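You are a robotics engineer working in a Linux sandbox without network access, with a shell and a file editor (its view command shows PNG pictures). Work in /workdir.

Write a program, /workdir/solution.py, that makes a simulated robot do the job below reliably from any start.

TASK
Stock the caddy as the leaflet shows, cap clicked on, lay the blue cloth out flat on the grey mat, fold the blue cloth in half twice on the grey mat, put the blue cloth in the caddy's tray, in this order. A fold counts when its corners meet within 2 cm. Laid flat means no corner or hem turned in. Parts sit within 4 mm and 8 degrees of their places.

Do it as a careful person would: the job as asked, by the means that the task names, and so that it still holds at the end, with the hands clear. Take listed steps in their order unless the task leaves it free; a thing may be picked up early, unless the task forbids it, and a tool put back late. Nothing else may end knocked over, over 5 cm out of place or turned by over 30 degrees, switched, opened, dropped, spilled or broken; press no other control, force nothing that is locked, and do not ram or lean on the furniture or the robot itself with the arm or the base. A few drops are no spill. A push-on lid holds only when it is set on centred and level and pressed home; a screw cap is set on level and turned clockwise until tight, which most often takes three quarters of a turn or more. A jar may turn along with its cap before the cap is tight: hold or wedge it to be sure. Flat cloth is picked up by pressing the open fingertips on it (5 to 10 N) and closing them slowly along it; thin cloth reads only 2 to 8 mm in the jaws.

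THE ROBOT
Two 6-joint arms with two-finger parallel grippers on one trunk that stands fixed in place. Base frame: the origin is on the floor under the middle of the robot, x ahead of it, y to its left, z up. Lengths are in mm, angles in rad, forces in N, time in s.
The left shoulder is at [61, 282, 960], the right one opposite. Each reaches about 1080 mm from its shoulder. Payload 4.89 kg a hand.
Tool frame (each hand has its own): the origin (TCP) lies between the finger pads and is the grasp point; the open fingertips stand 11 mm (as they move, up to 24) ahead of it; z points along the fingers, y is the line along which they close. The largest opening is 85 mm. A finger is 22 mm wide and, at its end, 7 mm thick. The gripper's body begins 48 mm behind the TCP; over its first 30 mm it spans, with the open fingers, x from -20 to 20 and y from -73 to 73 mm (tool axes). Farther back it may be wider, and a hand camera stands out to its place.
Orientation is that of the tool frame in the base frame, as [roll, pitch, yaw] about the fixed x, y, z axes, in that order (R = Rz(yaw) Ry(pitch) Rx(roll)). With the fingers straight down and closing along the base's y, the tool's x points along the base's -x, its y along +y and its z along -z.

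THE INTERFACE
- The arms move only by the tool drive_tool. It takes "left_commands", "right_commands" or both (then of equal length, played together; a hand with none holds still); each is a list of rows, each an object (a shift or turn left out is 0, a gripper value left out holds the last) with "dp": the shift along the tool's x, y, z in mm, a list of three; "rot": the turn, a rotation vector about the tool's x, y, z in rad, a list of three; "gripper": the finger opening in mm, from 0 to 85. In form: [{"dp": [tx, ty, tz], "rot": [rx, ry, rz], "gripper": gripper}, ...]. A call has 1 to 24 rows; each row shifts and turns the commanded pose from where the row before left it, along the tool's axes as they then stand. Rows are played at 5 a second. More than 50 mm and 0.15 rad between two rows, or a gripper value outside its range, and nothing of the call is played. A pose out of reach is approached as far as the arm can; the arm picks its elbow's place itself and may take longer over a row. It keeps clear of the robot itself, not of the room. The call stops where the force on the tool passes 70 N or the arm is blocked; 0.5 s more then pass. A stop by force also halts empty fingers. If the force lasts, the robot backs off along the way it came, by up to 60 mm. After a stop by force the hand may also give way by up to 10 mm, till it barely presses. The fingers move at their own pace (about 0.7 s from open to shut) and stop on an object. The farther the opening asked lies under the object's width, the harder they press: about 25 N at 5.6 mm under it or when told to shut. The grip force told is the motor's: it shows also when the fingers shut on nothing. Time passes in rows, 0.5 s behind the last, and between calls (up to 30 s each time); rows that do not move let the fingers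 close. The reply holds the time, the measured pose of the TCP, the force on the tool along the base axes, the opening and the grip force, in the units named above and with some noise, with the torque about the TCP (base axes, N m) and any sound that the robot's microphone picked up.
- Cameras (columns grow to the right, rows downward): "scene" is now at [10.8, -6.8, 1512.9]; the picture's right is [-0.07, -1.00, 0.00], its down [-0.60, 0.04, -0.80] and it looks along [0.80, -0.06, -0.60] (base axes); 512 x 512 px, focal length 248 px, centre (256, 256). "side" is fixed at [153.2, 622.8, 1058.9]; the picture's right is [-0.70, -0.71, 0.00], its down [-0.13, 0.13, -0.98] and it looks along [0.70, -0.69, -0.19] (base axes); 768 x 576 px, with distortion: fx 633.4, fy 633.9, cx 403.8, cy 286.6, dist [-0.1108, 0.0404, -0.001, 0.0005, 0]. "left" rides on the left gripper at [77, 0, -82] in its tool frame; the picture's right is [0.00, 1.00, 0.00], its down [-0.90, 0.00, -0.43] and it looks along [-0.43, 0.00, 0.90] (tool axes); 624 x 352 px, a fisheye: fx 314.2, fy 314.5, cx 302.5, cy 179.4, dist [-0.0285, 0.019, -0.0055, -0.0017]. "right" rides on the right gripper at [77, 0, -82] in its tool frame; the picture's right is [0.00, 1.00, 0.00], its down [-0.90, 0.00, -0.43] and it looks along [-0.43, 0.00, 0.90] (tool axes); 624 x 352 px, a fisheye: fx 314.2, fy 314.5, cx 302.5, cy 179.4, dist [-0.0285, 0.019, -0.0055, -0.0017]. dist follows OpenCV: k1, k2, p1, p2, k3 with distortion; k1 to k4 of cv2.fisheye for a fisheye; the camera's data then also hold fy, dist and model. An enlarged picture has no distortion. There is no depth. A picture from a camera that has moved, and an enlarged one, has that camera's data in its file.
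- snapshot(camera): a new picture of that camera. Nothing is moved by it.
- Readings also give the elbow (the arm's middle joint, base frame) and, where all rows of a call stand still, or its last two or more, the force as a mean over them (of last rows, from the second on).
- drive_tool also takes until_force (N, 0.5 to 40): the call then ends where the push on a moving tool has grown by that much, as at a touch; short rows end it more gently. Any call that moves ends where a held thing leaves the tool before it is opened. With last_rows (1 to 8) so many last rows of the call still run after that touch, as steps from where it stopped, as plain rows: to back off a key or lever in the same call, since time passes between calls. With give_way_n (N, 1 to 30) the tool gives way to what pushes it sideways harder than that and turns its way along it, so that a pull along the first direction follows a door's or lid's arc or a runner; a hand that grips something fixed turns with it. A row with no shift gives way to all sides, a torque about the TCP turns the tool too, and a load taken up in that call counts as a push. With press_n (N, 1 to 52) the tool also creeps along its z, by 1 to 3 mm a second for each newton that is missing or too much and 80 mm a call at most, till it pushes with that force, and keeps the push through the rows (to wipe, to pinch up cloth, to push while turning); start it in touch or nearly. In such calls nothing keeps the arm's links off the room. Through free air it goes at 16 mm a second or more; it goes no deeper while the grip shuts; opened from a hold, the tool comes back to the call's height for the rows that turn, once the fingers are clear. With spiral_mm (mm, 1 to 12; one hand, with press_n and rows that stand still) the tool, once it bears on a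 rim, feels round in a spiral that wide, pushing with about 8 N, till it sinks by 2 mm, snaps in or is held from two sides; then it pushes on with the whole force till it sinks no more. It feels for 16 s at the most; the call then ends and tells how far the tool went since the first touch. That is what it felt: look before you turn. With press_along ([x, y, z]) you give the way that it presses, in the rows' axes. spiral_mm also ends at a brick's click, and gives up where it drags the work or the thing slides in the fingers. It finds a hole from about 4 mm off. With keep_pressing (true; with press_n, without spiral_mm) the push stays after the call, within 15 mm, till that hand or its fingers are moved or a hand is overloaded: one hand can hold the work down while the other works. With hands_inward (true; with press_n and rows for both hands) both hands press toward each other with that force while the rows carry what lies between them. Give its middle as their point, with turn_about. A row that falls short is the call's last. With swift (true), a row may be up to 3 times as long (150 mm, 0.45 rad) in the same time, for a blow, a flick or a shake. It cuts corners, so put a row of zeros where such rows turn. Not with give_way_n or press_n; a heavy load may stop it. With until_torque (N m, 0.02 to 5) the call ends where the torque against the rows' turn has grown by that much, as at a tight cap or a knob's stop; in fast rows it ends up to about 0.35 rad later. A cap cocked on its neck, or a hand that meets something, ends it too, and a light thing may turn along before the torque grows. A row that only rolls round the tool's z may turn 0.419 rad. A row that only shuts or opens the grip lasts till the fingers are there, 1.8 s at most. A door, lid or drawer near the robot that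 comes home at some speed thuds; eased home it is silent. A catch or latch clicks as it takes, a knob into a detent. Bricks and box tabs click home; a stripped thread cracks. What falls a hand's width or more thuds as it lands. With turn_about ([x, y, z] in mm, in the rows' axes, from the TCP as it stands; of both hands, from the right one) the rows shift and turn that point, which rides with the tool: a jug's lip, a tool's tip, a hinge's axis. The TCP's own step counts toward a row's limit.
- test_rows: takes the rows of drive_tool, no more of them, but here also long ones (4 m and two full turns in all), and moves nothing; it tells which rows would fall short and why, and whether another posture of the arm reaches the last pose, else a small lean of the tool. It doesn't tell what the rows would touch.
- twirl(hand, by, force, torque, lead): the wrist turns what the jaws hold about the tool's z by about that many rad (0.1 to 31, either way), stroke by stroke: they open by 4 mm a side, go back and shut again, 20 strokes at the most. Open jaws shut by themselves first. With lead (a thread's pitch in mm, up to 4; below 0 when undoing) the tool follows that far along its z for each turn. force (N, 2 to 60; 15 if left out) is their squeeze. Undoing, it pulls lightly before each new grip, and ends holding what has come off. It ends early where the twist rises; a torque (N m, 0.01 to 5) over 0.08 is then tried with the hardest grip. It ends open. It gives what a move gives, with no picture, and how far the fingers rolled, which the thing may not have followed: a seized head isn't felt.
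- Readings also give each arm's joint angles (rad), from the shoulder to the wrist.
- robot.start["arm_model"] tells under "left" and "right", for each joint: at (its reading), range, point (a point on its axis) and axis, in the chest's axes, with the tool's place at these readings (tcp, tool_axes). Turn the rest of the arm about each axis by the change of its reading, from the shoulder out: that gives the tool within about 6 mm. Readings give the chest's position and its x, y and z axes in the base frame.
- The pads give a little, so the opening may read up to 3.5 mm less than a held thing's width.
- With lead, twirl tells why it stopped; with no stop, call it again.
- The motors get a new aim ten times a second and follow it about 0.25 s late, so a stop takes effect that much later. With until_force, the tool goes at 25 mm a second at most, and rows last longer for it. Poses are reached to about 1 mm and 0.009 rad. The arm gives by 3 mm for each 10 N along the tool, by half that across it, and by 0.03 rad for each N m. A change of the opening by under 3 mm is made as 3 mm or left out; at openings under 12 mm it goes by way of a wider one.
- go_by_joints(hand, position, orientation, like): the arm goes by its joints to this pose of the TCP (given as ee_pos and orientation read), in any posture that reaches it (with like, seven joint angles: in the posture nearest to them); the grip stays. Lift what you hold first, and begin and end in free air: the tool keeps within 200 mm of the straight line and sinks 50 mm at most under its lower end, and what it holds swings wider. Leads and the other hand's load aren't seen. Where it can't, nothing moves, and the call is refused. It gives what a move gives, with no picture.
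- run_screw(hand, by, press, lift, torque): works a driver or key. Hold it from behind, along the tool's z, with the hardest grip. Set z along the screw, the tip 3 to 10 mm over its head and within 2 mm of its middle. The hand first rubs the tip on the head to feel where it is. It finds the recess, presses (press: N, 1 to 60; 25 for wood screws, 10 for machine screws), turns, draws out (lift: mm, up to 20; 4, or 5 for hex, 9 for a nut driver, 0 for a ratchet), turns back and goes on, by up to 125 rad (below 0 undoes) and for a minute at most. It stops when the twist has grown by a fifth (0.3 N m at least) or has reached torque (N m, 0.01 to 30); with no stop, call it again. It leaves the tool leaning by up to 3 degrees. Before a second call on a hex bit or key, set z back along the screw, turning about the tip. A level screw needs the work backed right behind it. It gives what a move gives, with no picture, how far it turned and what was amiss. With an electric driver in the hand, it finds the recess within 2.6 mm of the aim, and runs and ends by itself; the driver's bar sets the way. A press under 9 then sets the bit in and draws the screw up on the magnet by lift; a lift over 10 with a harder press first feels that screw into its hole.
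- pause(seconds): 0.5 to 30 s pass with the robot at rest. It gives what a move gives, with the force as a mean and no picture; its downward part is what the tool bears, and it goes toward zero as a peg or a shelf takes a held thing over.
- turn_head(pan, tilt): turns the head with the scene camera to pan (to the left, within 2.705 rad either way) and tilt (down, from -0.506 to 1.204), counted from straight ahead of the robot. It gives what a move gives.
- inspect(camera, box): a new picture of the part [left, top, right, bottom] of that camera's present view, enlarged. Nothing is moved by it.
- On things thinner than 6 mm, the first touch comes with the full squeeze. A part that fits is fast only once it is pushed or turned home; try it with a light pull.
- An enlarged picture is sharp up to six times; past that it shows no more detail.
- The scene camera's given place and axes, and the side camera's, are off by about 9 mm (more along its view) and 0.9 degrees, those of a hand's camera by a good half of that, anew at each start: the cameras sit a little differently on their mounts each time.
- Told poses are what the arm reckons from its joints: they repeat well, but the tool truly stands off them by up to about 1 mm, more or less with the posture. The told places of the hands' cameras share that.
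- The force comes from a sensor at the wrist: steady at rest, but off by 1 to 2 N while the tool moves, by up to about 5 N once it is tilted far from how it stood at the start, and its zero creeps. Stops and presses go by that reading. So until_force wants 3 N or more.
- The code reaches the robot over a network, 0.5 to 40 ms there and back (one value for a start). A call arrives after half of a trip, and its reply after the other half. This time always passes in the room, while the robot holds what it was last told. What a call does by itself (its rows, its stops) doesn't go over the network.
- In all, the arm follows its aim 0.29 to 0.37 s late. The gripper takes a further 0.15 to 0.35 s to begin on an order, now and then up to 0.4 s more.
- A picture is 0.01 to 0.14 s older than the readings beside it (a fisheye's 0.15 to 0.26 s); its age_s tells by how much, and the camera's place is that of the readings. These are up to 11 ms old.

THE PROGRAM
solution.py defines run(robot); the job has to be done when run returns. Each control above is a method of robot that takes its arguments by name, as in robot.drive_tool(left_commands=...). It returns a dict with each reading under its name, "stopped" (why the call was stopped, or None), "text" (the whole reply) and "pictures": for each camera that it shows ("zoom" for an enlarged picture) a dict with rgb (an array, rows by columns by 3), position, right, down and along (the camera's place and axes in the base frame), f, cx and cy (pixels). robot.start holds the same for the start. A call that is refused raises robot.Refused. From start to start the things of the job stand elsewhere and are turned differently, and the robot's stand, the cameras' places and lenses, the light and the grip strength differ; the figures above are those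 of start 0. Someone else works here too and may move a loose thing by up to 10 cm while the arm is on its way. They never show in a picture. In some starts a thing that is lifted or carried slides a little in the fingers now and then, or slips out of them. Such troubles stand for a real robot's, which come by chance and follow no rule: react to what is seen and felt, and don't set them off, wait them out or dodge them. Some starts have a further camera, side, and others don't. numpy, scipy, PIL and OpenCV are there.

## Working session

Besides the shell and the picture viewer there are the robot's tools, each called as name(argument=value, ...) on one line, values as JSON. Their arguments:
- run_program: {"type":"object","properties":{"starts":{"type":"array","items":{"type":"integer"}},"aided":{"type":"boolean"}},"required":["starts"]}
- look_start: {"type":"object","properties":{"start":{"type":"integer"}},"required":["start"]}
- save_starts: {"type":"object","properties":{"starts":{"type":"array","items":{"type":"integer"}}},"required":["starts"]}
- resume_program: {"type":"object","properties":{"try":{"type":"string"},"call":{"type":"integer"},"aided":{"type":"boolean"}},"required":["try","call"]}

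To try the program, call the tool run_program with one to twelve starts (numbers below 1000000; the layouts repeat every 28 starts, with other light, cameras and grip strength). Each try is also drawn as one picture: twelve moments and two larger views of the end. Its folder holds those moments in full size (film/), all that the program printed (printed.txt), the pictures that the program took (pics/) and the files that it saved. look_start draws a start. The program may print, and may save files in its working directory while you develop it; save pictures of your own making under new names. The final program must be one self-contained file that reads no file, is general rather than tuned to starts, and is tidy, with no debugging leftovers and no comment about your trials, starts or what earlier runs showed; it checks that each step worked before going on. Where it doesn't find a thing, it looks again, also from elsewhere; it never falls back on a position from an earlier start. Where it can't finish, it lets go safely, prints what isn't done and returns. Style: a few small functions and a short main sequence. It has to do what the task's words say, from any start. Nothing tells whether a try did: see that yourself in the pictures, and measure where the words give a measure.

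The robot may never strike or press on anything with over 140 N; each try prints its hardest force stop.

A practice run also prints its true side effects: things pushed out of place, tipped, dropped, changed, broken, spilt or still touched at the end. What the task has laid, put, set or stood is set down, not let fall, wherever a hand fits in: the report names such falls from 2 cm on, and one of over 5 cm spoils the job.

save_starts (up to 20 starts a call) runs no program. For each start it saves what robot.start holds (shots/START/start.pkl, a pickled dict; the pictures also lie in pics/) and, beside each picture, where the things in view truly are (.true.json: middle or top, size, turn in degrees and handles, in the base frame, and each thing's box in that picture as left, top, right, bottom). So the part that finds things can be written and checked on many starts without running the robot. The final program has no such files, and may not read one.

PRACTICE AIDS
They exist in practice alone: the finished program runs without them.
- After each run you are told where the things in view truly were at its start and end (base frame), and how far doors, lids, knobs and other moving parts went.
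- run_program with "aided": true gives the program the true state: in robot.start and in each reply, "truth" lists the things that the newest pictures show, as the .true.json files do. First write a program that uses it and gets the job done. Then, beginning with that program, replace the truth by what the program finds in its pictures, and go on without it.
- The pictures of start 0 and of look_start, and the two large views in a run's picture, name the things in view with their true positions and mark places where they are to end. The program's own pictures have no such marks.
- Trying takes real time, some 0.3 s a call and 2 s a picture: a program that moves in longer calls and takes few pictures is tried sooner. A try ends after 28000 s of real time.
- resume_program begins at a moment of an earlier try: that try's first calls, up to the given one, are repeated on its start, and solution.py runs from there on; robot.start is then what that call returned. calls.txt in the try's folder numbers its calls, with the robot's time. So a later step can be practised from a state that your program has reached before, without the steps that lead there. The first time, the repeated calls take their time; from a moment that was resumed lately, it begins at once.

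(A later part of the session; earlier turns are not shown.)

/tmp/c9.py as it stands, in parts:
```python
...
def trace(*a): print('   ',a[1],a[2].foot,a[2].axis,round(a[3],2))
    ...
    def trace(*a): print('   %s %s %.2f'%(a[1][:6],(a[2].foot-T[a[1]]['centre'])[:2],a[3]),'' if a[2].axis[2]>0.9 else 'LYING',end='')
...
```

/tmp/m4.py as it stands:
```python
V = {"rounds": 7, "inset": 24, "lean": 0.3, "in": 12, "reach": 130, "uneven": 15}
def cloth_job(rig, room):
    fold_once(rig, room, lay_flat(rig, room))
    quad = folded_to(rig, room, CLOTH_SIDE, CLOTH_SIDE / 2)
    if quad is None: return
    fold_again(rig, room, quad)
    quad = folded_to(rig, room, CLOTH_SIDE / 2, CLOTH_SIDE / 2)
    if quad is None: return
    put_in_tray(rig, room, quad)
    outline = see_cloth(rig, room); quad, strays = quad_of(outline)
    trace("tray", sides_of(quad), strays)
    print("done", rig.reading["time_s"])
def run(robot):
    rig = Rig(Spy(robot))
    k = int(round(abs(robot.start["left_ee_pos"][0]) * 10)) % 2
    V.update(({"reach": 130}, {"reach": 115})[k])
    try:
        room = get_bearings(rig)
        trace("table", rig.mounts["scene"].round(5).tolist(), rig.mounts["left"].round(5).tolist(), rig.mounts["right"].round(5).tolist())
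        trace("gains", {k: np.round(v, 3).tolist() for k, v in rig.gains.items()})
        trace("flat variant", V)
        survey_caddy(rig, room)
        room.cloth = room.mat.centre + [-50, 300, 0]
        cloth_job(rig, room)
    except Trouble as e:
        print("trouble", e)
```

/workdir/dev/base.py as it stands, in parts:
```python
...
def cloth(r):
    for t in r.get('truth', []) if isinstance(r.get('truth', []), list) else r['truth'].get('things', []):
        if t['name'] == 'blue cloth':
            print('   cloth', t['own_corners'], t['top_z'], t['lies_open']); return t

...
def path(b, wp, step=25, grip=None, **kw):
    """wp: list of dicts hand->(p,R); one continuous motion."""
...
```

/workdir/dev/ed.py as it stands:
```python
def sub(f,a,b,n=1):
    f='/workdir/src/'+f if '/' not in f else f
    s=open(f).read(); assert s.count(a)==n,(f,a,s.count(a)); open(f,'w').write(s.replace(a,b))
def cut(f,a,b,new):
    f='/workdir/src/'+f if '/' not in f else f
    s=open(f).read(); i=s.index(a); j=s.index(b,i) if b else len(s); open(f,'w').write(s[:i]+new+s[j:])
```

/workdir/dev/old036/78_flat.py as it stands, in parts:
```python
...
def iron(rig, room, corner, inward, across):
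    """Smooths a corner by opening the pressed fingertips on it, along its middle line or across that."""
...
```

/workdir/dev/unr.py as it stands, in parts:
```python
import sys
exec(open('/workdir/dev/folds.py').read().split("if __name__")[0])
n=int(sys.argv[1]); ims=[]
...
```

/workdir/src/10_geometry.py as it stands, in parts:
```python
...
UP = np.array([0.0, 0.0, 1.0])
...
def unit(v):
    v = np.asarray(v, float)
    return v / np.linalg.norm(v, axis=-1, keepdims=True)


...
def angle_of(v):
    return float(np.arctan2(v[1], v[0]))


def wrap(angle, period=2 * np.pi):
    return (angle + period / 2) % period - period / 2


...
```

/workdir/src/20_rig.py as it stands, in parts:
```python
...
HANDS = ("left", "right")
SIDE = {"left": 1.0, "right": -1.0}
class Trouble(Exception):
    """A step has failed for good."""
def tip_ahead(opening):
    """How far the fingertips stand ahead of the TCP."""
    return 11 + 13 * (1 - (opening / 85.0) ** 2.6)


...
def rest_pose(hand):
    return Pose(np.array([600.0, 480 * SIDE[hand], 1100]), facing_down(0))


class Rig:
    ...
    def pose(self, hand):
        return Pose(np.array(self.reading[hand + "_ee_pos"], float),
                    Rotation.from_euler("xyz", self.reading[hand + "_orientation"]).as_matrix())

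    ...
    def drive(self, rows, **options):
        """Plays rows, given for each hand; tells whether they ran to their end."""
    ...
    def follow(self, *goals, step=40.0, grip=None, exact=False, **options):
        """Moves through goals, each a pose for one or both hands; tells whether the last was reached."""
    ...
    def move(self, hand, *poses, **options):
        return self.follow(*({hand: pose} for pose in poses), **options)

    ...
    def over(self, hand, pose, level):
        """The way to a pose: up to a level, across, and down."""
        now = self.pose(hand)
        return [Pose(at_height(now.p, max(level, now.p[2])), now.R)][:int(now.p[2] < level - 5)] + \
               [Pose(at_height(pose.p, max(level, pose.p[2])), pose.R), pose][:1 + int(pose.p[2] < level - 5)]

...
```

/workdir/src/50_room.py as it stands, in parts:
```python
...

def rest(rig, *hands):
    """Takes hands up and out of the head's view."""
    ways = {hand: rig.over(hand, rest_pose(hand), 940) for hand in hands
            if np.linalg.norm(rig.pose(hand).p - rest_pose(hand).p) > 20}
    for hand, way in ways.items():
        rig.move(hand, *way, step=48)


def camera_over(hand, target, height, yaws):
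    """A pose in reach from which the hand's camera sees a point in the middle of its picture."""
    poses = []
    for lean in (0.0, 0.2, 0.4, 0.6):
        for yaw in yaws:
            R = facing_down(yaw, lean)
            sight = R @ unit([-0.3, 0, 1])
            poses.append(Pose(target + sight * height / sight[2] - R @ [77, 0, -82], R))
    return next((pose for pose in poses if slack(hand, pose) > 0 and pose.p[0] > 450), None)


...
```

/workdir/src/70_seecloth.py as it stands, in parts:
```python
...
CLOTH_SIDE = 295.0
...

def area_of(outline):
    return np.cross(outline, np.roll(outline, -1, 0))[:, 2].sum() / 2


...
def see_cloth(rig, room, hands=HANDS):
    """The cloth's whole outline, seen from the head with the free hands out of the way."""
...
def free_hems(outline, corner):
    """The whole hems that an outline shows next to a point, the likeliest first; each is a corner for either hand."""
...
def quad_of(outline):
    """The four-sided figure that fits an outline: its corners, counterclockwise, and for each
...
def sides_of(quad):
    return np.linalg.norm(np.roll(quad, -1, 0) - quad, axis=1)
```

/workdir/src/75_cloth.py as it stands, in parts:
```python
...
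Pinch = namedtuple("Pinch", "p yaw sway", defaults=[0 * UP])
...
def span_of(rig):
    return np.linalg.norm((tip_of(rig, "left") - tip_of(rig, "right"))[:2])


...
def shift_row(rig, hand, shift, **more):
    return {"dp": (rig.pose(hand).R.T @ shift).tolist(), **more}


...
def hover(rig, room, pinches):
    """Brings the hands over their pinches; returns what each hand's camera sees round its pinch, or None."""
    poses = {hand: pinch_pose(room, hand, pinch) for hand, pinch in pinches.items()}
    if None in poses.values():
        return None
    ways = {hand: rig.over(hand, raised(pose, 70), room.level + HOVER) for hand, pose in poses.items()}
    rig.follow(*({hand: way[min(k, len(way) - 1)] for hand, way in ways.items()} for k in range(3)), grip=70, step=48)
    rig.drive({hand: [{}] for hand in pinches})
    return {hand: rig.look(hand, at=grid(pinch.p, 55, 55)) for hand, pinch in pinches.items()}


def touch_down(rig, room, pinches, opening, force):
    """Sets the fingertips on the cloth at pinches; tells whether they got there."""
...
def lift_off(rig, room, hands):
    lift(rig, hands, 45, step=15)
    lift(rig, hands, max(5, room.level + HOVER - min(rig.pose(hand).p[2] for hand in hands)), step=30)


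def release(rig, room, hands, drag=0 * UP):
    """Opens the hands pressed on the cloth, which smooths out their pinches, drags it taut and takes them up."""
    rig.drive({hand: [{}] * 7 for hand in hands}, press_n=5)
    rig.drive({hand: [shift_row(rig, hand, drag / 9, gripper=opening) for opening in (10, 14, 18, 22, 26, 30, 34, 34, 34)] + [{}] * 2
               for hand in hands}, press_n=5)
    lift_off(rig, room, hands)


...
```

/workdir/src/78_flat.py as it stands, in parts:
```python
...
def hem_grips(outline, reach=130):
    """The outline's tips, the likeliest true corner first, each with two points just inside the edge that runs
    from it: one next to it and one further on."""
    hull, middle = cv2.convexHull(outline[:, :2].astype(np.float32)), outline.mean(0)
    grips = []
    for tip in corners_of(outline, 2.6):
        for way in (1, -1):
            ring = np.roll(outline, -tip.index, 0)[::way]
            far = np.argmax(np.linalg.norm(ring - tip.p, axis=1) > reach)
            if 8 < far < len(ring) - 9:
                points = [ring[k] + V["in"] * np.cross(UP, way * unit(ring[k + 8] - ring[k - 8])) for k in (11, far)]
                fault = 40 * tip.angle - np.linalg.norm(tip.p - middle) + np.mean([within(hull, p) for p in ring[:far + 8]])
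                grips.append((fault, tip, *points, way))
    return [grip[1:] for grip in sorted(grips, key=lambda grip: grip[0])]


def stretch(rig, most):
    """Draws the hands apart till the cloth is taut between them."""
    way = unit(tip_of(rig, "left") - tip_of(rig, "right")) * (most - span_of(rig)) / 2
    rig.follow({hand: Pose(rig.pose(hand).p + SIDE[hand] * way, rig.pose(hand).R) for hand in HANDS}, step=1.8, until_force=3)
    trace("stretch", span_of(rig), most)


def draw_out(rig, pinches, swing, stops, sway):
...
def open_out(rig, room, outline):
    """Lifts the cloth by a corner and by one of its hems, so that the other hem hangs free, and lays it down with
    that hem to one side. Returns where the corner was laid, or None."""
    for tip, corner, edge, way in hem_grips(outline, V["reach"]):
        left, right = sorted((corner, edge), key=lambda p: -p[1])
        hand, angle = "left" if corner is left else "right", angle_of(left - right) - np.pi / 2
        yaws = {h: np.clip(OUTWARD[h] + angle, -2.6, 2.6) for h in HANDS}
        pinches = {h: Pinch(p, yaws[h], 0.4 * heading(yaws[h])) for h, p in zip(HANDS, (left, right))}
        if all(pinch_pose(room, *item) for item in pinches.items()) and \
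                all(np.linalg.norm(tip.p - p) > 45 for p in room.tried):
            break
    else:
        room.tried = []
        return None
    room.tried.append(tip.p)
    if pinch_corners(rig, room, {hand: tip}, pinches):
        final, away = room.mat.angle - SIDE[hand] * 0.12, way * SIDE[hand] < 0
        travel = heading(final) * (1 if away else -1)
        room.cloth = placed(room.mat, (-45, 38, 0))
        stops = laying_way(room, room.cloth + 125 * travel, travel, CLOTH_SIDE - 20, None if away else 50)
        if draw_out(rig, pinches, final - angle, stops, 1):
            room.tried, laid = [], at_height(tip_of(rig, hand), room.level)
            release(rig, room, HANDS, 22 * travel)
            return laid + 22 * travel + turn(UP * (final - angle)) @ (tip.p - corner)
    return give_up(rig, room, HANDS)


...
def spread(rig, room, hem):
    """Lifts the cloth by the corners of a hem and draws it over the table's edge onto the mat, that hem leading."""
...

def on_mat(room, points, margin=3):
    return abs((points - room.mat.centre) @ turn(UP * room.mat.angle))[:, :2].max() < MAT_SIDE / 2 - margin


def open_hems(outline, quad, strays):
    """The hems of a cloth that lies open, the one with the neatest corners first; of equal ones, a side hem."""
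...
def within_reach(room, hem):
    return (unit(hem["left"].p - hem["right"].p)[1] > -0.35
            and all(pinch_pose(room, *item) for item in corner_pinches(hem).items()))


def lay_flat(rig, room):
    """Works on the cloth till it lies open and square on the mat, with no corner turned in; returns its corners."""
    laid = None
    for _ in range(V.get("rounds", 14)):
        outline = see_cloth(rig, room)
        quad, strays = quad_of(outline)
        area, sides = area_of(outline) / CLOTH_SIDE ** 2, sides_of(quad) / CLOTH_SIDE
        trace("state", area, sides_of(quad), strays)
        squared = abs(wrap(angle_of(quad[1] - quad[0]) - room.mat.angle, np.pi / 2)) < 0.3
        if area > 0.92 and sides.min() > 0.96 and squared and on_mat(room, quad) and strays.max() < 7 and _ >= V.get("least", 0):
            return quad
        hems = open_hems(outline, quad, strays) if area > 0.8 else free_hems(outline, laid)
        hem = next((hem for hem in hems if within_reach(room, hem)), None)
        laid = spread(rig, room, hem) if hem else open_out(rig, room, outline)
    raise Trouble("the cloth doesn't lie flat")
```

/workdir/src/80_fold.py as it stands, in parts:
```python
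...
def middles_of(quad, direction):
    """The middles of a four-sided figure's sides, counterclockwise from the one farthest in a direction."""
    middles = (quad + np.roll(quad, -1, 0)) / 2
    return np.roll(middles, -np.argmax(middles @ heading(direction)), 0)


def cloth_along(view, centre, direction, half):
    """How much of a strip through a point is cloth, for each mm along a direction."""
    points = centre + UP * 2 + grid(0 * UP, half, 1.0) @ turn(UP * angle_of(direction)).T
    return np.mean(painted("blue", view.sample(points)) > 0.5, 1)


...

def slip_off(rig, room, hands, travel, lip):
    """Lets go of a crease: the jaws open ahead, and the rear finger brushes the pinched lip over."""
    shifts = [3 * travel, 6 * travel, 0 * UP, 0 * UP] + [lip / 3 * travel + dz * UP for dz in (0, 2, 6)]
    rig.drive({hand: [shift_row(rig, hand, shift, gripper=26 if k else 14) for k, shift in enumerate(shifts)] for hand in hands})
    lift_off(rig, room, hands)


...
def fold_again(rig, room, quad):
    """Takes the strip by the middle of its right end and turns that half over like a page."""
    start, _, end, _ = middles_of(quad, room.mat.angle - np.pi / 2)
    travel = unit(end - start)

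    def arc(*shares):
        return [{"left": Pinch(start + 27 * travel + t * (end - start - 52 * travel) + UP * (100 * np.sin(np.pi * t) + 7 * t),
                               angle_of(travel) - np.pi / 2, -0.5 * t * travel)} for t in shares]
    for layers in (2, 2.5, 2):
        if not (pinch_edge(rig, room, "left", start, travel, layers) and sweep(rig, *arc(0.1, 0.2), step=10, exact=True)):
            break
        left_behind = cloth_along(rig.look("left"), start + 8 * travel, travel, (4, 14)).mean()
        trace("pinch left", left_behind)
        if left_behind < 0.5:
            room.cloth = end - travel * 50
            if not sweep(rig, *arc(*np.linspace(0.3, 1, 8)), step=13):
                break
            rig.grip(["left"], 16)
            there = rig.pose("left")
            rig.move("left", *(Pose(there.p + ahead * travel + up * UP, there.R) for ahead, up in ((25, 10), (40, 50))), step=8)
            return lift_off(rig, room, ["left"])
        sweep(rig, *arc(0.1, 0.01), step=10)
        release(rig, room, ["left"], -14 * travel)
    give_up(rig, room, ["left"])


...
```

View /tmp/a.png

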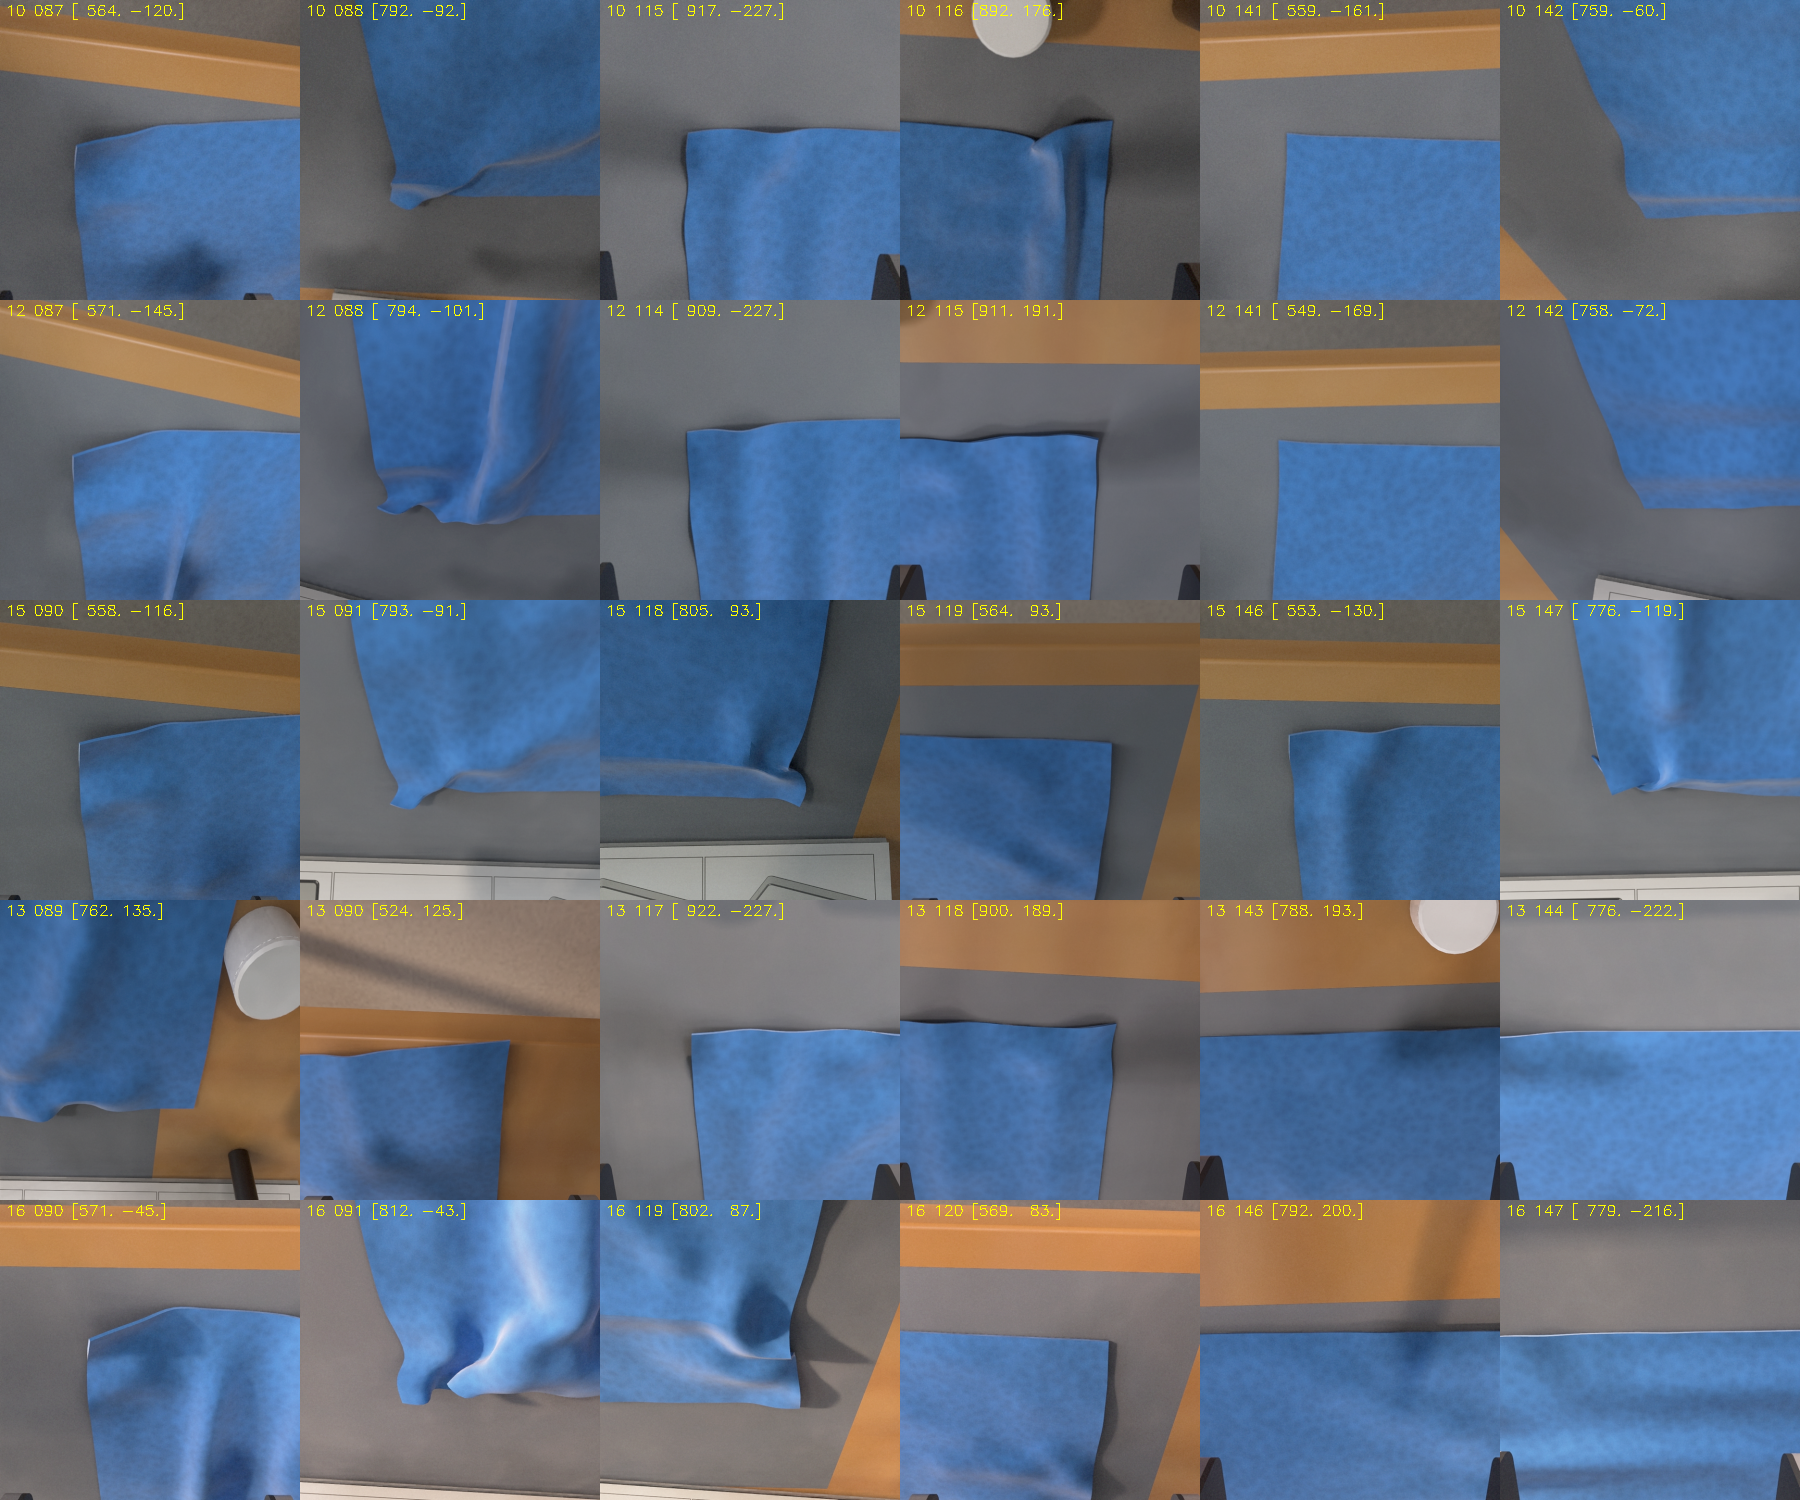

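```bash
cd /workdir && cat > /tmp/e.py <<'EOF'
import sys; sys.path.insert(0,'/workdir/dev')
from ed import *
cut('50_room.py','def rest','def camera_over','''def rest(rig, *hands):
    """Takes hands up and out of the head's view; one that the other was in the way of goes again."""
    for hand in hands * 2:
        if np.linalg.norm(rig.pose(hand).p - rest_pose(hand).p) > 20:
            rig.move(hand, *rig.over(hand, rest_pose(hand), 940), step=48)


''')
sub('75_cloth.py','''    rig.follow(*({hand: way[min(k, len(way) - 1)] for hand, way in ways.items()} for k in range(3)), grip=70, step=48)
''','''    if not rig.follow(*({hand: way[min(k, len(way) - 1)] for hand, way in ways.items()} for k in range(3)), grip=70, step=48):
        return None
''')
sub('78_flat.py','''points = [ring[k] + V["in"] * np.cross(UP, way * unit(ring[k + 8] - ring[k - 8])) for k in (11, far)]''','''points = [tip.p + 30 * tip.inward, ring[far] + V["in"] * np.cross(UP, way * unit(ring[far + 8] - ring[far - 8]))]''')
sub('78_flat.py','''    trace("stretch", span_of(rig), most)
''','''    trace("stretch", span_of(rig), most)
    rig.drive({hand: [shift_row(rig, hand, -1.5 * SIDE[hand] * unit(way))] for hand in HANDS})
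''')
sub('78_flat.py','''release(rig, room, HANDS, 22 * travel)
            return laid + 22 * travel +''','''release(rig, room, HANDS, 26 * travel)
            return laid + 26 * travel +''')
sub('78_flat.py','room.cloth + 125 * travel','room.cloth + 115 * travel')
sub('78_flat.py','''def on_mat(''','''def iron(rig, room, corner, inward):
    """Smooths a corner: one fingertip holds the cloth down while the other slides out over the corner."""
    hand = "left" if corner[1] > room.cloth[1] else "right"
    pinch = Pinch(corner + 58 * inward, wrap(angle_of(inward) + np.pi / 2, np.pi))
    trace("iron", hand, corner[:2])
    rest(rig, *(other for other in HANDS if other != hand))
    views = hover(rig, room, {hand: pinch})
    if views and cloth_along(views[hand], pinch.p, inward, (12, 10)).min() > 0.9 and touch_down(rig, room, {hand: pinch}, 0, 4):
        openings = np.arange(0, 66, 6.0)
        rig.drive({hand: [shift_row(rig, hand, (a - b) / 2 * inward + (tip_ahead(b) - tip_ahead(a)) * UP, gripper=b)
                          for a, b in zip(openings, openings[1:])] + [{}] * 2}, press_n=4)
    lift_off(rig, room, [hand])


def on_mat(''')
cut('78_flat.py','def lay_flat',None,'''def lay_flat(rig, room):
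    """Works on the cloth till it lies open and square on the mat, with no corner turned in; returns its corners."""
    laid, ironed = None, False
    for _ in range(V.get("rounds", 14)):
        outline = see_cloth(rig, room)
        quad, strays = quad_of(outline)
        area, short = area_of(outline) / CLOTH_SIDE ** 2, sides_of(quad) < 0.965 * CLOTH_SIDE
        trace("state", area, sides_of(quad), strays)
        squared = abs(wrap(angle_of(quad[1] - quad[0]) - room.mat.angle, np.pi / 2)) < 0.2
        faulty = (strays > 7) | (short | np.roll(short, 1)) & (quad[:, 0] > quad[:, 0].mean())
        if area > 0.92 and squared and on_mat(room, quad) and strays.max() < 18:
            if not faulty.any() and not short.any():
                return quad
            if faulty.any() and not ironed:
                for corner in quad[faulty]:
                    iron(rig, room, corner, unit(quad.mean(0) - corner))
                ironed = True
                continue
        hems = open_hems(outline, quad, strays + 6 * faulty) if area > 0.8 else free_hems(outline, laid)
        hem = next((hem for hem in hems if within_reach(room, hem)), None)
        laid, ironed = spread(rig, room, hem) if hem else open_out(rig, room, outline), False
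    raise Trouble("the cloth doesn't lie flat")
''')
# cloth_along belongs with seeing
s=open('/workdir/src/80_fold.py').read(); i=s.index('def cloth_along'); j=s.index('def slip_off'); blk=s[i:j]
open('/workdir/src/80_fold.py','w').write(s[:i]+s[j:])
sub('70_seecloth.py','def area_of',blk+'def area_of')
sub('80_fold.py','''    """Takes the strip by the middle of its right end and turns that half over like a page."""
    start, _, end, _ = middles_of(quad, room.mat.angle - np.pi / 2)
''','''    """Takes the strip by its right end, near the loose hems, and turns that half over like a page."""
    start, crease, end, loose = middles_of(quad, room.mat.angle - np.pi / 2)
    start, end = (p + (0.5 - V["share"]) * (loose - crease) for p in (start, end))
''')
EOF
python3 /tmp/e.py
python3 - <<'EOF'
s=open('/tmp/m4.py').read()
s=s.replace(s.split('\n')[0],'V = {"rounds": 8, "inset": 24, "lean": 0.5, "in": 12, "reach": 130, "uneven": 15, "share": 0.33}')
i=s.index('    k = int'); j=s.index('    try:')
s=s[:i]+'''    k = int(round(abs(robot.start["left_ee_pos"][0]) * 10))
    V.update(({"reach": 138, "in": 12}, {"reach": 130, "in": 24})[k % 2]); V["share"] = (0.36, 0.27)[k // 2 % 2]
'''+s[j:]
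open('/tmp/m4.py','w').write(s)
EOF
bash dev/build.sh /tmp/m4.py
```

```text
1684 solution.py
```

run_program(starts=[1,5,8,10,12,13,15,16,17,21,23,24], aided=true)

```text
start 1: the program ran to its end; ended at 377 s after 183 calls; force stops 0; side effects: none; picture: runs/048_start1/film.png
truly, at the start (base frame, mm): screen cleaner middle [1001.0, 185.0, 786.0], turned -68.0 degrees; dust blower middle [864.0, 264.0, 796.0], turned -91.0 degrees; lens brush middle [948.0, 209.0, 787.0], turned -77.0 degrees; swab tube middle [855.0, 364.0, 781.0], turned -53.0 degrees; sprayer cap middle [856.0, 199.0, 753.0], turned -101.0 degrees; blue cloth middle [756.0, 256.0, 757.0], its own corners [[801.0, 354.0, 741.0], [755.0, 279.0, 741.0], [644.0, 172.0, 741.0], [820.0, 243.0, 741.0]], 21% lying open; grey mat top [825.0, -50.0, 740.0], turned -90.0 degrees; caddy's tray top [775.0, -372.0, 744.0], turned -90.0 degrees; screen care caddy middle [800.0, -372.0, 753.0], turned -90.0 degrees
truly, at the end (base frame, mm): screen cleaner middle [1001.0, 185.0, 786.0], turned -68.0 degrees; dust blower middle [864.0, 264.0, 796.0], turned -91.0 degrees; lens brush middle [948.0, 209.0, 787.0], turned -77.0 degrees; swab tube middle [855.0, 364.0, 781.0], turned -53.0 degrees; sprayer cap middle [856.0, 199.0, 753.0], turned -101.0 degrees; blue cloth middle [813.0, -53.0, 743.0], its own corners [[674.0, -210.0, 741.0], [963.0, -188.0, 741.0], [911.0, 97.0, 741.0], [664.0, 83.0, 743.0]], 93% lying open; grey mat top [825.0, -50.0, 740.0], turned -90.0 degrees; caddy's tray top [775.0, -372.0, 744.0], turned -90.0 degrees; leaflet middle [1112.0, -77.0, 873.0], turned -79.0 degrees
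trouble the cloth doesn't lie flat

start 5: the program ran to its end; ended at 375 s after 186 calls; force stops 0; side effects: none; picture: runs/048_start5/film.png
truly, at the start (base frame, mm): screen cleaner middle [871.0, 349.0, 786.0], turned -117.0 degrees; dust blower middle [857.0, 277.0, 796.0], turned -107.0 degrees; lens brush middle [900.0, 216.0, 787.0], turned -90.0 degrees; swab tube middle [1006.0, 361.0, 781.0], turned -85.0 degrees; sprayer cap middle [865.0, 166.0, 753.0], turned -99.0 degrees; blue cloth middle [756.0, 256.0, 757.0], its own corners [[801.0, 354.0, 741.0], [755.0, 279.0, 741.0], [644.0, 172.0, 741.0], [820.0, 243.0, 741.0]], 21% lying open; grey mat top [825.0, -50.0, 740.0], turned -90.0 degrees; caddy's tray top [775.0, -372.0, 744.0], turned -90.0 degrees; screen care caddy middle [800.0, -372.0, 753.0], turned -90.0 degrees
truly, at the end (base frame, mm): screen cleaner middle [871.0, 349.0, 786.0], turned -117.0 degrees; dust blower middle [857.0, 277.0, 796.0], turned -107.0 degrees; lens brush middle [900.0, 216.0, 787.0], turned -90.0 degrees; swab tube middle [1006.0, 361.0, 781.0], turned -85.0 degrees; sprayer cap middle [865.0, 166.0, 753.0], turned -99.0 degrees; blue cloth middle [766.0, -374.0, 748.0], its own corners [[698.0, -297.0, 746.0], [701.0, -296.0, 748.0], [693.0, -318.0, 756.0], [701.0, -299.0, 745.0]], 26% lying open; grey mat top [825.0, -50.0, 740.0], turned -90.0 degrees; caddy's tray top [775.0, -372.0, 744.0], turned -90.0 degrees; screen care caddy middle [800.0, -372.0, 753.0], turned -90.0 degrees
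done 375.4

start 8: the program ran to its end; ended at 375 s after 178 calls; force stops 0; side effects: none; picture: runs/048_start8/film.png
truly, at the start (base frame, mm): screen cleaner middle [841.0, 284.0, 786.0], turned -52.0 degrees; dust blower middle [947.0, 229.0, 796.0], turned -85.0 degrees; lens brush middle [868.0, 213.0, 787.0], turned -62.0 degrees; swab tube middle [917.0, 282.0, 781.0], turned -92.0 degrees; sprayer cap middle [823.0, 184.0, 753.0], turned -79.0 degrees; blue cloth middle [756.0, 256.0, 757.0], its own corners [[801.0, 354.0, 741.0], [755.0, 279.0, 741.0], [644.0, 172.0, 741.0], [820.0, 243.0, 741.0]], 21% lying open; grey mat top [825.0, -50.0, 740.0], turned -90.0 degrees; caddy's tray top [775.0, -372.0, 744.0], turned -90.0 degrees; screen care caddy middle [800.0, -372.0, 753.0], turned -90.0 degrees
truly, at the end (base frame, mm): screen cleaner middle [841.0, 284.0, 786.0], turned -52.0 degrees; dust blower middle [947.0, 229.0, 796.0], turned -85.0 degrees; lens brush middle [868.0, 213.0, 787.0], turned -62.0 degrees; swab tube middle [917.0, 282.0, 781.0], turned -92.0 degrees; sprayer cap middle [823.0, 184.0, 753.0], turned -79.0 degrees; blue cloth middle [772.0, -378.0, 749.0], its own corners [[707.0, -302.0, 765.0], [771.0, -402.0, 750.0], [701.0, -304.0, 746.0], [699.0, -309.0, 750.0]], 25% lying open; grey mat top [825.0, -50.0, 740.0], turned -90.0 degrees; caddy's tray top [775.0, -372.0, 744.0], turned -90.0 degrees; screen care caddy middle [800.0, -372.0, 753.0], turned -90.0 degrees
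done 374.6

start 10: the program ran to its end; ended at 431 s after 217 calls; force stops 0; side effects: none; picture: runs/048_start10/film.png
truly, at the start (base frame, mm): screen cleaner middle [850.0, 239.0, 786.0], turned -103.0 degrees; dust blower middle [923.0, 257.0, 796.0], turned -53.0 degrees; lens brush middle [946.0, 166.0, 787.0], turned -95.0 degrees; swab tube middle [1038.0, 342.0, 781.0], turned -116.0 degrees; sprayer cap middle [884.0, 161.0, 753.0], turned -74.0 degrees; blue cloth middle [756.0, 256.0, 757.0], its own corners [[801.0, 354.0, 741.0], [755.0, 279.0, 741.0], [644.0, 172.0, 741.0], [820.0, 243.0, 741.0]], 21% lying open; grey mat top [825.0, -50.0, 740.0], turned -90.0 degrees; caddy's tray top [775.0, -372.0, 744.0], turned -90.0 degrees; screen care caddy middle [800.0, -372.0, 753.0], turned -90.0 degrees
truly, at the end (base frame, mm): screen cleaner middle [850.0, 239.0, 786.0], turned -103.0 degrees; dust blower middle [923.0, 257.0, 796.0], turned -53.0 degrees; lens brush middle [946.0, 166.0, 787.0], turned -95.0 degrees; swab tube middle [1038.0, 342.0, 781.0], turned -116.0 degrees; sprayer cap middle [884.0, 161.0, 753.0], turned -74.0 degrees; blue cloth middle [760.0, -377.0, 750.0], its own corners [[690.0, -331.0, 766.0], [689.0, -310.0, 745.0], [684.0, -310.0, 748.0], [689.0, -306.0, 753.0]], 26% lying open; grey mat top [825.0, -50.0, 740.0], turned -90.0 degrees; caddy's tray top [775.0, -372.0, 744.0], turned -90.0 degrees; screen care caddy middle [800.0, -372.0, 753.0], turned -90.0 degrees
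done 431.5

start 12: the program ran to its end; ended at 440 s after 210 calls; force stops 0; side effects: none; picture: runs/048_start12/film.png
truly, at the start (base frame, mm): screen cleaner middle [1013.0, 310.0, 786.0], turned -97.0 degrees; dust blower middle [940.0, 214.0, 796.0], turned -97.0 degrees; lens brush middle [869.0, 226.0, 787.0], turned -82.0 degrees; swab tube middle [901.0, 284.0, 781.0], turned -70.0 degrees; sprayer cap middle [840.0, 173.0, 753.0], turned -73.0 degrees; blue cloth middle [756.0, 256.0, 757.0], its own corners [[801.0, 354.0, 741.0], [755.0, 279.0, 741.0], [644.0, 172.0, 741.0], [820.0, 243.0, 741.0]], 21% lying open; grey mat top [825.0, -50.0, 740.0], turned -90.0 degrees; caddy's tray top [775.0, -372.0, 744.0], turned -90.0 degrees
truly, at the end (base frame, mm): screen cleaner middle [1013.0, 310.0, 786.0], turned -97.0 degrees; dust blower middle [940.0, 214.0, 796.0], turned -97.0 degrees; lens brush middle [869.0, 226.0, 787.0], turned -82.0 degrees; swab tube middle [901.0, 284.0, 781.0], turned -70.0 degrees; sprayer cap middle [840.0, 173.0, 753.0], turned -73.0 degrees; blue cloth middle [819.0, -56.0, 742.0], its own corners [[960.0, 93.0, 741.0], [681.0, 90.0, 741.0], [672.0, -203.0, 744.0], [965.0, -199.0, 741.0]], 97% lying open; grey mat top [825.0, -50.0, 740.0], turned -90.0 degrees; caddy's tray top [775.0, -372.0, 744.0], turned -90.0 degrees; leaflet middle [1142.0, -46.0, 873.0], turned -109.0 degrees; screen care caddy middle [800.0, -372.0, 753.0], turned -90.0 degrees
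trouble the cloth doesn't lie flat

start 13: the program ran to its end; ended at 321 s after 158 calls; force stops 0; side effects: none; picture: runs/048_start13/film.png
truly, at the start (base frame, mm): screen cleaner middle [916.0, 299.0, 786.0], turned -79.0 degrees; dust blower middle [863.0, 237.0, 796.0], turned -76.0 degrees; lens brush middle [950.0, 206.0, 787.0], turned -115.0 degrees; swab tube middle [980.0, 343.0, 781.0], turned -63.0 degrees; sprayer cap middle [819.0, 174.0, 753.0], turned -65.0 degrees; blue cloth middle [756.0, 256.0, 757.0], its own corners [[801.0, 354.0, 741.0], [755.0, 279.0, 741.0], [644.0, 172.0, 741.0], [820.0, 243.0, 741.0]], 21% lying open; grey mat top [825.0, -50.0, 740.0], turned -90.0 degrees; caddy's tray top [775.0, -372.0, 744.0], turned -90.0 degrees; screen care caddy middle [800.0, -372.0, 753.0], turned -90.0 degrees
truly, at the end (base frame, mm): screen cleaner middle [916.0, 299.0, 786.0], turned -79.0 degrees; dust blower middle [863.0, 237.0, 796.0], turned -76.0 degrees; lens brush middle [950.0, 206.0, 787.0], turned -115.0 degrees; swab tube middle [980.0, 343.0, 781.0], turned -63.0 degrees; sprayer cap middle [821.0, 166.0, 753.0], turned -79.0 degrees; blue cloth middle [792.0, -26.0, 742.0], its own corners [[930.0, 125.0, 741.0], [663.0, 89.0, 763.0], [653.0, -179.0, 745.0], [945.0, -159.0, 742.0]], 96% lying open; grey mat top [825.0, -50.0, 740.0], turned -90.0 degrees; caddy's tray top [775.0, -372.0, 744.0], turned -90.0 degrees; leaflet middle [1084.0, 56.0, 873.0], turned -88.0 degrees; screen care caddy middle [800.0, -372.0, 753.0], turned -90.0 degrees
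trouble the cloth doesn't lie flat

start 15: the program ran to its end; ended at 468 s after 217 calls; force stops 0; side effects: none; picture: runs/048_start15/film.png
truly, at the start (base frame, mm): screen cleaner middle [866.0, 301.0, 786.0], turned -108.0 degrees; dust blower middle [1015.0, 248.0, 796.0], turned -104.0 degrees; lens brush middle [935.0, 163.0, 787.0], turned -90.0 degrees; swab tube middle [852.0, 244.0, 781.0], turned -81.0 degrees; sprayer cap middle [862.0, 166.0, 753.0], turned -72.0 degrees; blue cloth middle [756.0, 256.0, 757.0], its own corners [[801.0, 354.0, 741.0], [755.0, 279.0, 741.0], [644.0, 172.0, 741.0], [820.0, 243.0, 741.0]], 21% lying open; grey mat top [825.0, -50.0, 740.0], turned -90.0 degrees; caddy's tray top [775.0, -372.0, 744.0], turned -90.0 degrees; screen care caddy middle [800.0, -372.0, 753.0], turned -90.0 degrees
truly, at the end (base frame, mm): screen cleaner middle [866.0, 301.0, 786.0], turned -108.0 degrees; dust blower middle [1015.0, 248.0, 796.0], turned -104.0 degrees; lens brush middle [935.0, 163.0, 787.0], turned -90.0 degrees; swab tube middle [852.0, 244.0, 781.0], turned -81.0 degrees; sprayer cap middle [860.0, 167.0, 753.0], turned -75.0 degrees; blue cloth middle [767.0, 10.0, 745.0], its own corners [[884.0, -147.0, 741.0], [918.0, 136.0, 758.0], [697.0, 12.0, 745.0], [632.0, -106.0, 742.0]], 77% lying open; grey mat top [825.0, -50.0, 740.0], turned -90.0 degrees; caddy's tray top [775.0, -372.0, 744.0], turned -90.0 degrees; screen care caddy middle [800.0, -372.0, 753.0], turned -90.0 degrees; leaflet middle [1070.0, -37.0, 873.0], turned -88.0 degrees
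trouble the cloth doesn't lie flat

start 16: the program ran to its end; ended at 350 s after 166 calls; force stops 0; side effects: none; picture: runs/048_start16/film.png
truly, at the start (base frame, mm): screen cleaner middle [837.0, 293.0, 786.0], turned -98.0 degrees; dust blower middle [898.0, 281.0, 796.0], turned -104.0 degrees; lens brush middle [944.0, 192.0, 787.0], turned -86.0 degrees; swab tube middle [871.0, 369.0, 781.0], turned -53.0 degrees; sprayer cap middle [862.0, 179.0, 753.0], turned -121.0 degrees; blue cloth middle [756.0, 256.0, 757.0], its own corners [[801.0, 354.0, 741.0], [755.0, 279.0, 741.0], [644.0, 172.0, 741.0], [820.0, 243.0, 741.0]], 21% lying open; grey mat top [825.0, -50.0, 740.0], turned -90.0 degrees; caddy's tray top [775.0, -372.0, 744.0], turned -90.0 degrees; screen care caddy middle [800.0, -372.0, 753.0], turned -90.0 degrees
truly, at the end (base frame, mm): screen cleaner middle [837.0, 293.0, 786.0], turned -98.0 degrees; dust blower middle [898.0, 281.0, 796.0], turned -104.0 degrees; lens brush middle [944.0, 192.0, 787.0], turned -86.0 degrees; swab tube middle [871.0, 369.0, 781.0], turned -53.0 degrees; sprayer cap middle [862.0, 179.0, 753.0], turned -121.0 degrees; blue cloth middle [770.0, -373.0, 751.0], its own corners [[722.0, -291.0, 761.0], [729.0, -318.0, 758.0], [709.0, -284.0, 746.0], [704.0, -299.0, 749.0]], 26% lying open; grey mat top [825.0, -50.0, 740.0], turned -90.0 degrees; caddy's tray top [775.0, -372.0, 744.0], turned -90.0 degrees; screen care caddy middle [800.0, -372.0, 753.0], turned -90.0 degrees
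done 350.3

start 17: the program ran to its end; ended at 511 s after 227 calls; force stops 0; side effects: none; picture: runs/048_start17/film.png
truly, at the start (base frame, mm): screen cleaner middle [840.0, 335.0, 786.0], turned -57.0 degrees; dust blower middle [1006.0, 187.0, 796.0], turned -88.0 degrees; lens brush middle [917.0, 214.0, 787.0], turned -105.0 degrees; swab tube middle [864.0, 236.0, 781.0], turned -101.0 degrees; sprayer cap middle [919.0, 164.0, 753.0], turned -65.0 degrees; blue cloth middle [756.0, 256.0, 757.0], its own corners [[801.0, 354.0, 741.0], [755.0, 279.0, 741.0], [644.0, 172.0, 741.0], [820.0, 243.0, 741.0]], 21% lying open; grey mat top [825.0, -50.0, 740.0], turned -90.0 degrees; caddy's tray top [775.0, -372.0, 744.0], turned -90.0 degrees; screen care caddy middle [800.0, -372.0, 753.0], turned -90.0 degrees
truly, at the end (base frame, mm): screen cleaner middle [840.0, 335.0, 786.0], turned -57.0 degrees; dust blower middle [1006.0, 187.0, 796.0], turned -88.0 degrees; lens brush middle [917.0, 214.0, 787.0], turned -105.0 degrees; swab tube middle [864.0, 236.0, 781.0], turned -101.0 degrees; sprayer cap middle [919.0, 164.0, 753.0], turned -65.0 degrees; blue cloth middle [790.0, -16.0, 743.0], its own corners [[916.0, -161.0, 741.0], [936.0, 123.0, 741.0], [640.0, 123.0, 741.0], [657.0, -163.0, 746.0]], 90% lying open; grey mat top [825.0, -50.0, 740.0], turned -90.0 degrees; caddy's tray top [775.0, -372.0, 744.0], turned -90.0 degrees; leaflet middle [1173.0, 34.0, 873.0], turned -96.0 degrees; screen care caddy middle [800.0, -372.0, 753.0], turned -90.0 degrees
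trouble the cloth doesn't lie flat

start 21: the program ran to its end; ended at 489 s after 230 calls; force stops 0; side effects: none; picture: runs/048_start21/film.png
truly, at the start (base frame, mm): screen cleaner middle [865.0, 265.0, 786.0], turned -121.0 degrees; dust blower middle [964.0, 250.0, 796.0], turned -74.0 degrees; lens brush middle [921.0, 162.0, 787.0], turned -79.0 degrees; swab tube middle [950.0, 346.0, 781.0], turned -96.0 degrees; sprayer cap middle [880.0, 183.0, 753.0], turned -98.0 degrees; blue cloth middle [756.0, 256.0, 757.0], its own corners [[801.0, 354.0, 741.0], [755.0, 279.0, 741.0], [644.0, 172.0, 741.0], [820.0, 243.0, 741.0]], 21% lying open; grey mat top [825.0, -50.0, 740.0], turned -90.0 degrees; caddy's tray top [775.0, -372.0, 744.0], turned -90.0 degrees; screen care caddy middle [800.0, -372.0, 753.0], turned -90.0 degrees
truly, at the end (base frame, mm): screen cleaner middle [865.0, 265.0, 786.0], turned -121.0 degrees; dust blower middle [964.0, 250.0, 796.0], turned -74.0 degrees; lens brush middle [967.0, 181.0, 748.0], turned -68.0 degrees; swab tube middle [950.0, 346.0, 781.0], turned -96.0 degrees; sprayer cap middle [880.0, 183.0, 753.0], turned -98.0 degrees; blue cloth middle [728.0, -24.0, 740.0], its own corners [[879.0, 113.0, 741.0], [592.0, 126.0, 728.0], [592.0, -161.0, 714.0], [869.0, -171.0, 741.0]], 94% lying open; grey mat top [825.0, -50.0, 740.0], turned -90.0 degrees; caddy's tray top [775.0, -372.0, 744.0], turned -90.0 degrees; leaflet middle [1160.0, -99.0, 873.0], turned -84.0 degrees
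trouble the cloth doesn't lie flat

start 23: the program ran to its end; ended at 381 s after 183 calls; force stops 0; side effects: none; picture: runs/048_start23/film.png
truly, at the start (base frame, mm): screen cleaner middle [908.0, 287.0, 786.0], turned -112.0 degrees; dust blower middle [1001.0, 167.0, 796.0], turned -100.0 degrees; lens brush middle [924.0, 210.0, 787.0], turned -84.0 degrees; swab tube middle [981.0, 360.0, 781.0], turned -69.0 degrees; sprayer cap middle [836.0, 222.0, 753.0], turned -82.0 degrees; blue cloth middle [756.0, 256.0, 757.0], its own corners [[801.0, 354.0, 741.0], [755.0, 279.0, 741.0], [644.0, 172.0, 741.0], [820.0, 243.0, 741.0]], 21% lying open; grey mat top [825.0, -50.0, 740.0], turned -90.0 degrees; caddy's tray top [775.0, -372.0, 744.0], turned -90.0 degrees; screen care caddy middle [800.0, -372.0, 753.0], turned -90.0 degrees
truly, at the end (base frame, mm): screen cleaner middle [908.0, 287.0, 786.0], turned -112.0 degrees; dust blower middle [1001.0, 167.0, 796.0], turned -100.0 degrees; lens brush middle [924.0, 210.0, 787.0], turned -84.0 degrees; swab tube middle [981.0, 360.0, 781.0], turned -69.0 degrees; sprayer cap middle [836.0, 222.0, 753.0], turned -82.0 degrees; blue cloth middle [769.0, -369.0, 748.0], its own corners [[707.0, -310.0, 762.0], [703.0, -296.0, 745.0], [700.0, -294.0, 746.0], [706.0, -292.0, 749.0]], 25% lying open; grey mat top [825.0, -50.0, 740.0], turned -90.0 degrees; caddy's tray top [775.0, -372.0, 744.0], turned -90.0 degrees; screen care caddy middle [800.0, -372.0, 753.0], turned -90.0 degrees
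done 381.4

start 24: the program ran to its end; ended at 304 s after 149 calls; force stops 0; side effects: none; picture: runs/048_start24/film.png
truly, at the start (base frame, mm): screen cleaner middle [972.0, 298.0, 786.0], turned -62.0 degrees; dust blower middle [905.0, 245.0, 796.0], turned -85.0 degrees; lens brush middle [935.0, 174.0, 787.0], turned -92.0 degrees; swab tube middle [859.0, 341.0, 781.0], turned -66.0 degrees; sprayer cap middle [835.0, 171.0, 753.0], turned -85.0 degrees; blue cloth middle [756.0, 256.0, 757.0], its own corners [[801.0, 354.0, 741.0], [755.0, 279.0, 741.0], [644.0, 172.0, 741.0], [820.0, 243.0, 741.0]], 21% lying open; grey mat top [825.0, -50.0, 740.0], turned -90.0 degrees; caddy's tray top [775.0, -372.0, 744.0], turned -90.0 degrees; screen care caddy middle [800.0, -372.0, 753.0], turned -90.0 degrees
truly, at the end (base frame, mm): screen cleaner middle [972.0, 298.0, 786.0], turned -62.0 degrees; dust blower middle [905.0, 245.0, 796.0], turned -85.0 degrees; lens brush middle [935.0, 174.0, 787.0], turned -92.0 degrees; swab tube middle [859.0, 341.0, 781.0], turned -66.0 degrees; sprayer cap middle [835.0, 171.0, 753.0], turned -85.0 degrees; blue cloth middle [768.0, -378.0, 749.0], its own corners [[703.0, -306.0, 756.0], [712.0, -321.0, 751.0], [697.0, -303.0, 745.0], [694.0, -314.0, 750.0]], 26% lying open; grey mat top [825.0, -50.0, 740.0], turned -90.0 degrees; caddy's tray top [775.0, -372.0, 744.0], turned -90.0 degrees; screen care caddy middle [800.0, -372.0, 753.0], turned -90.0 degrees
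done 303.5
```

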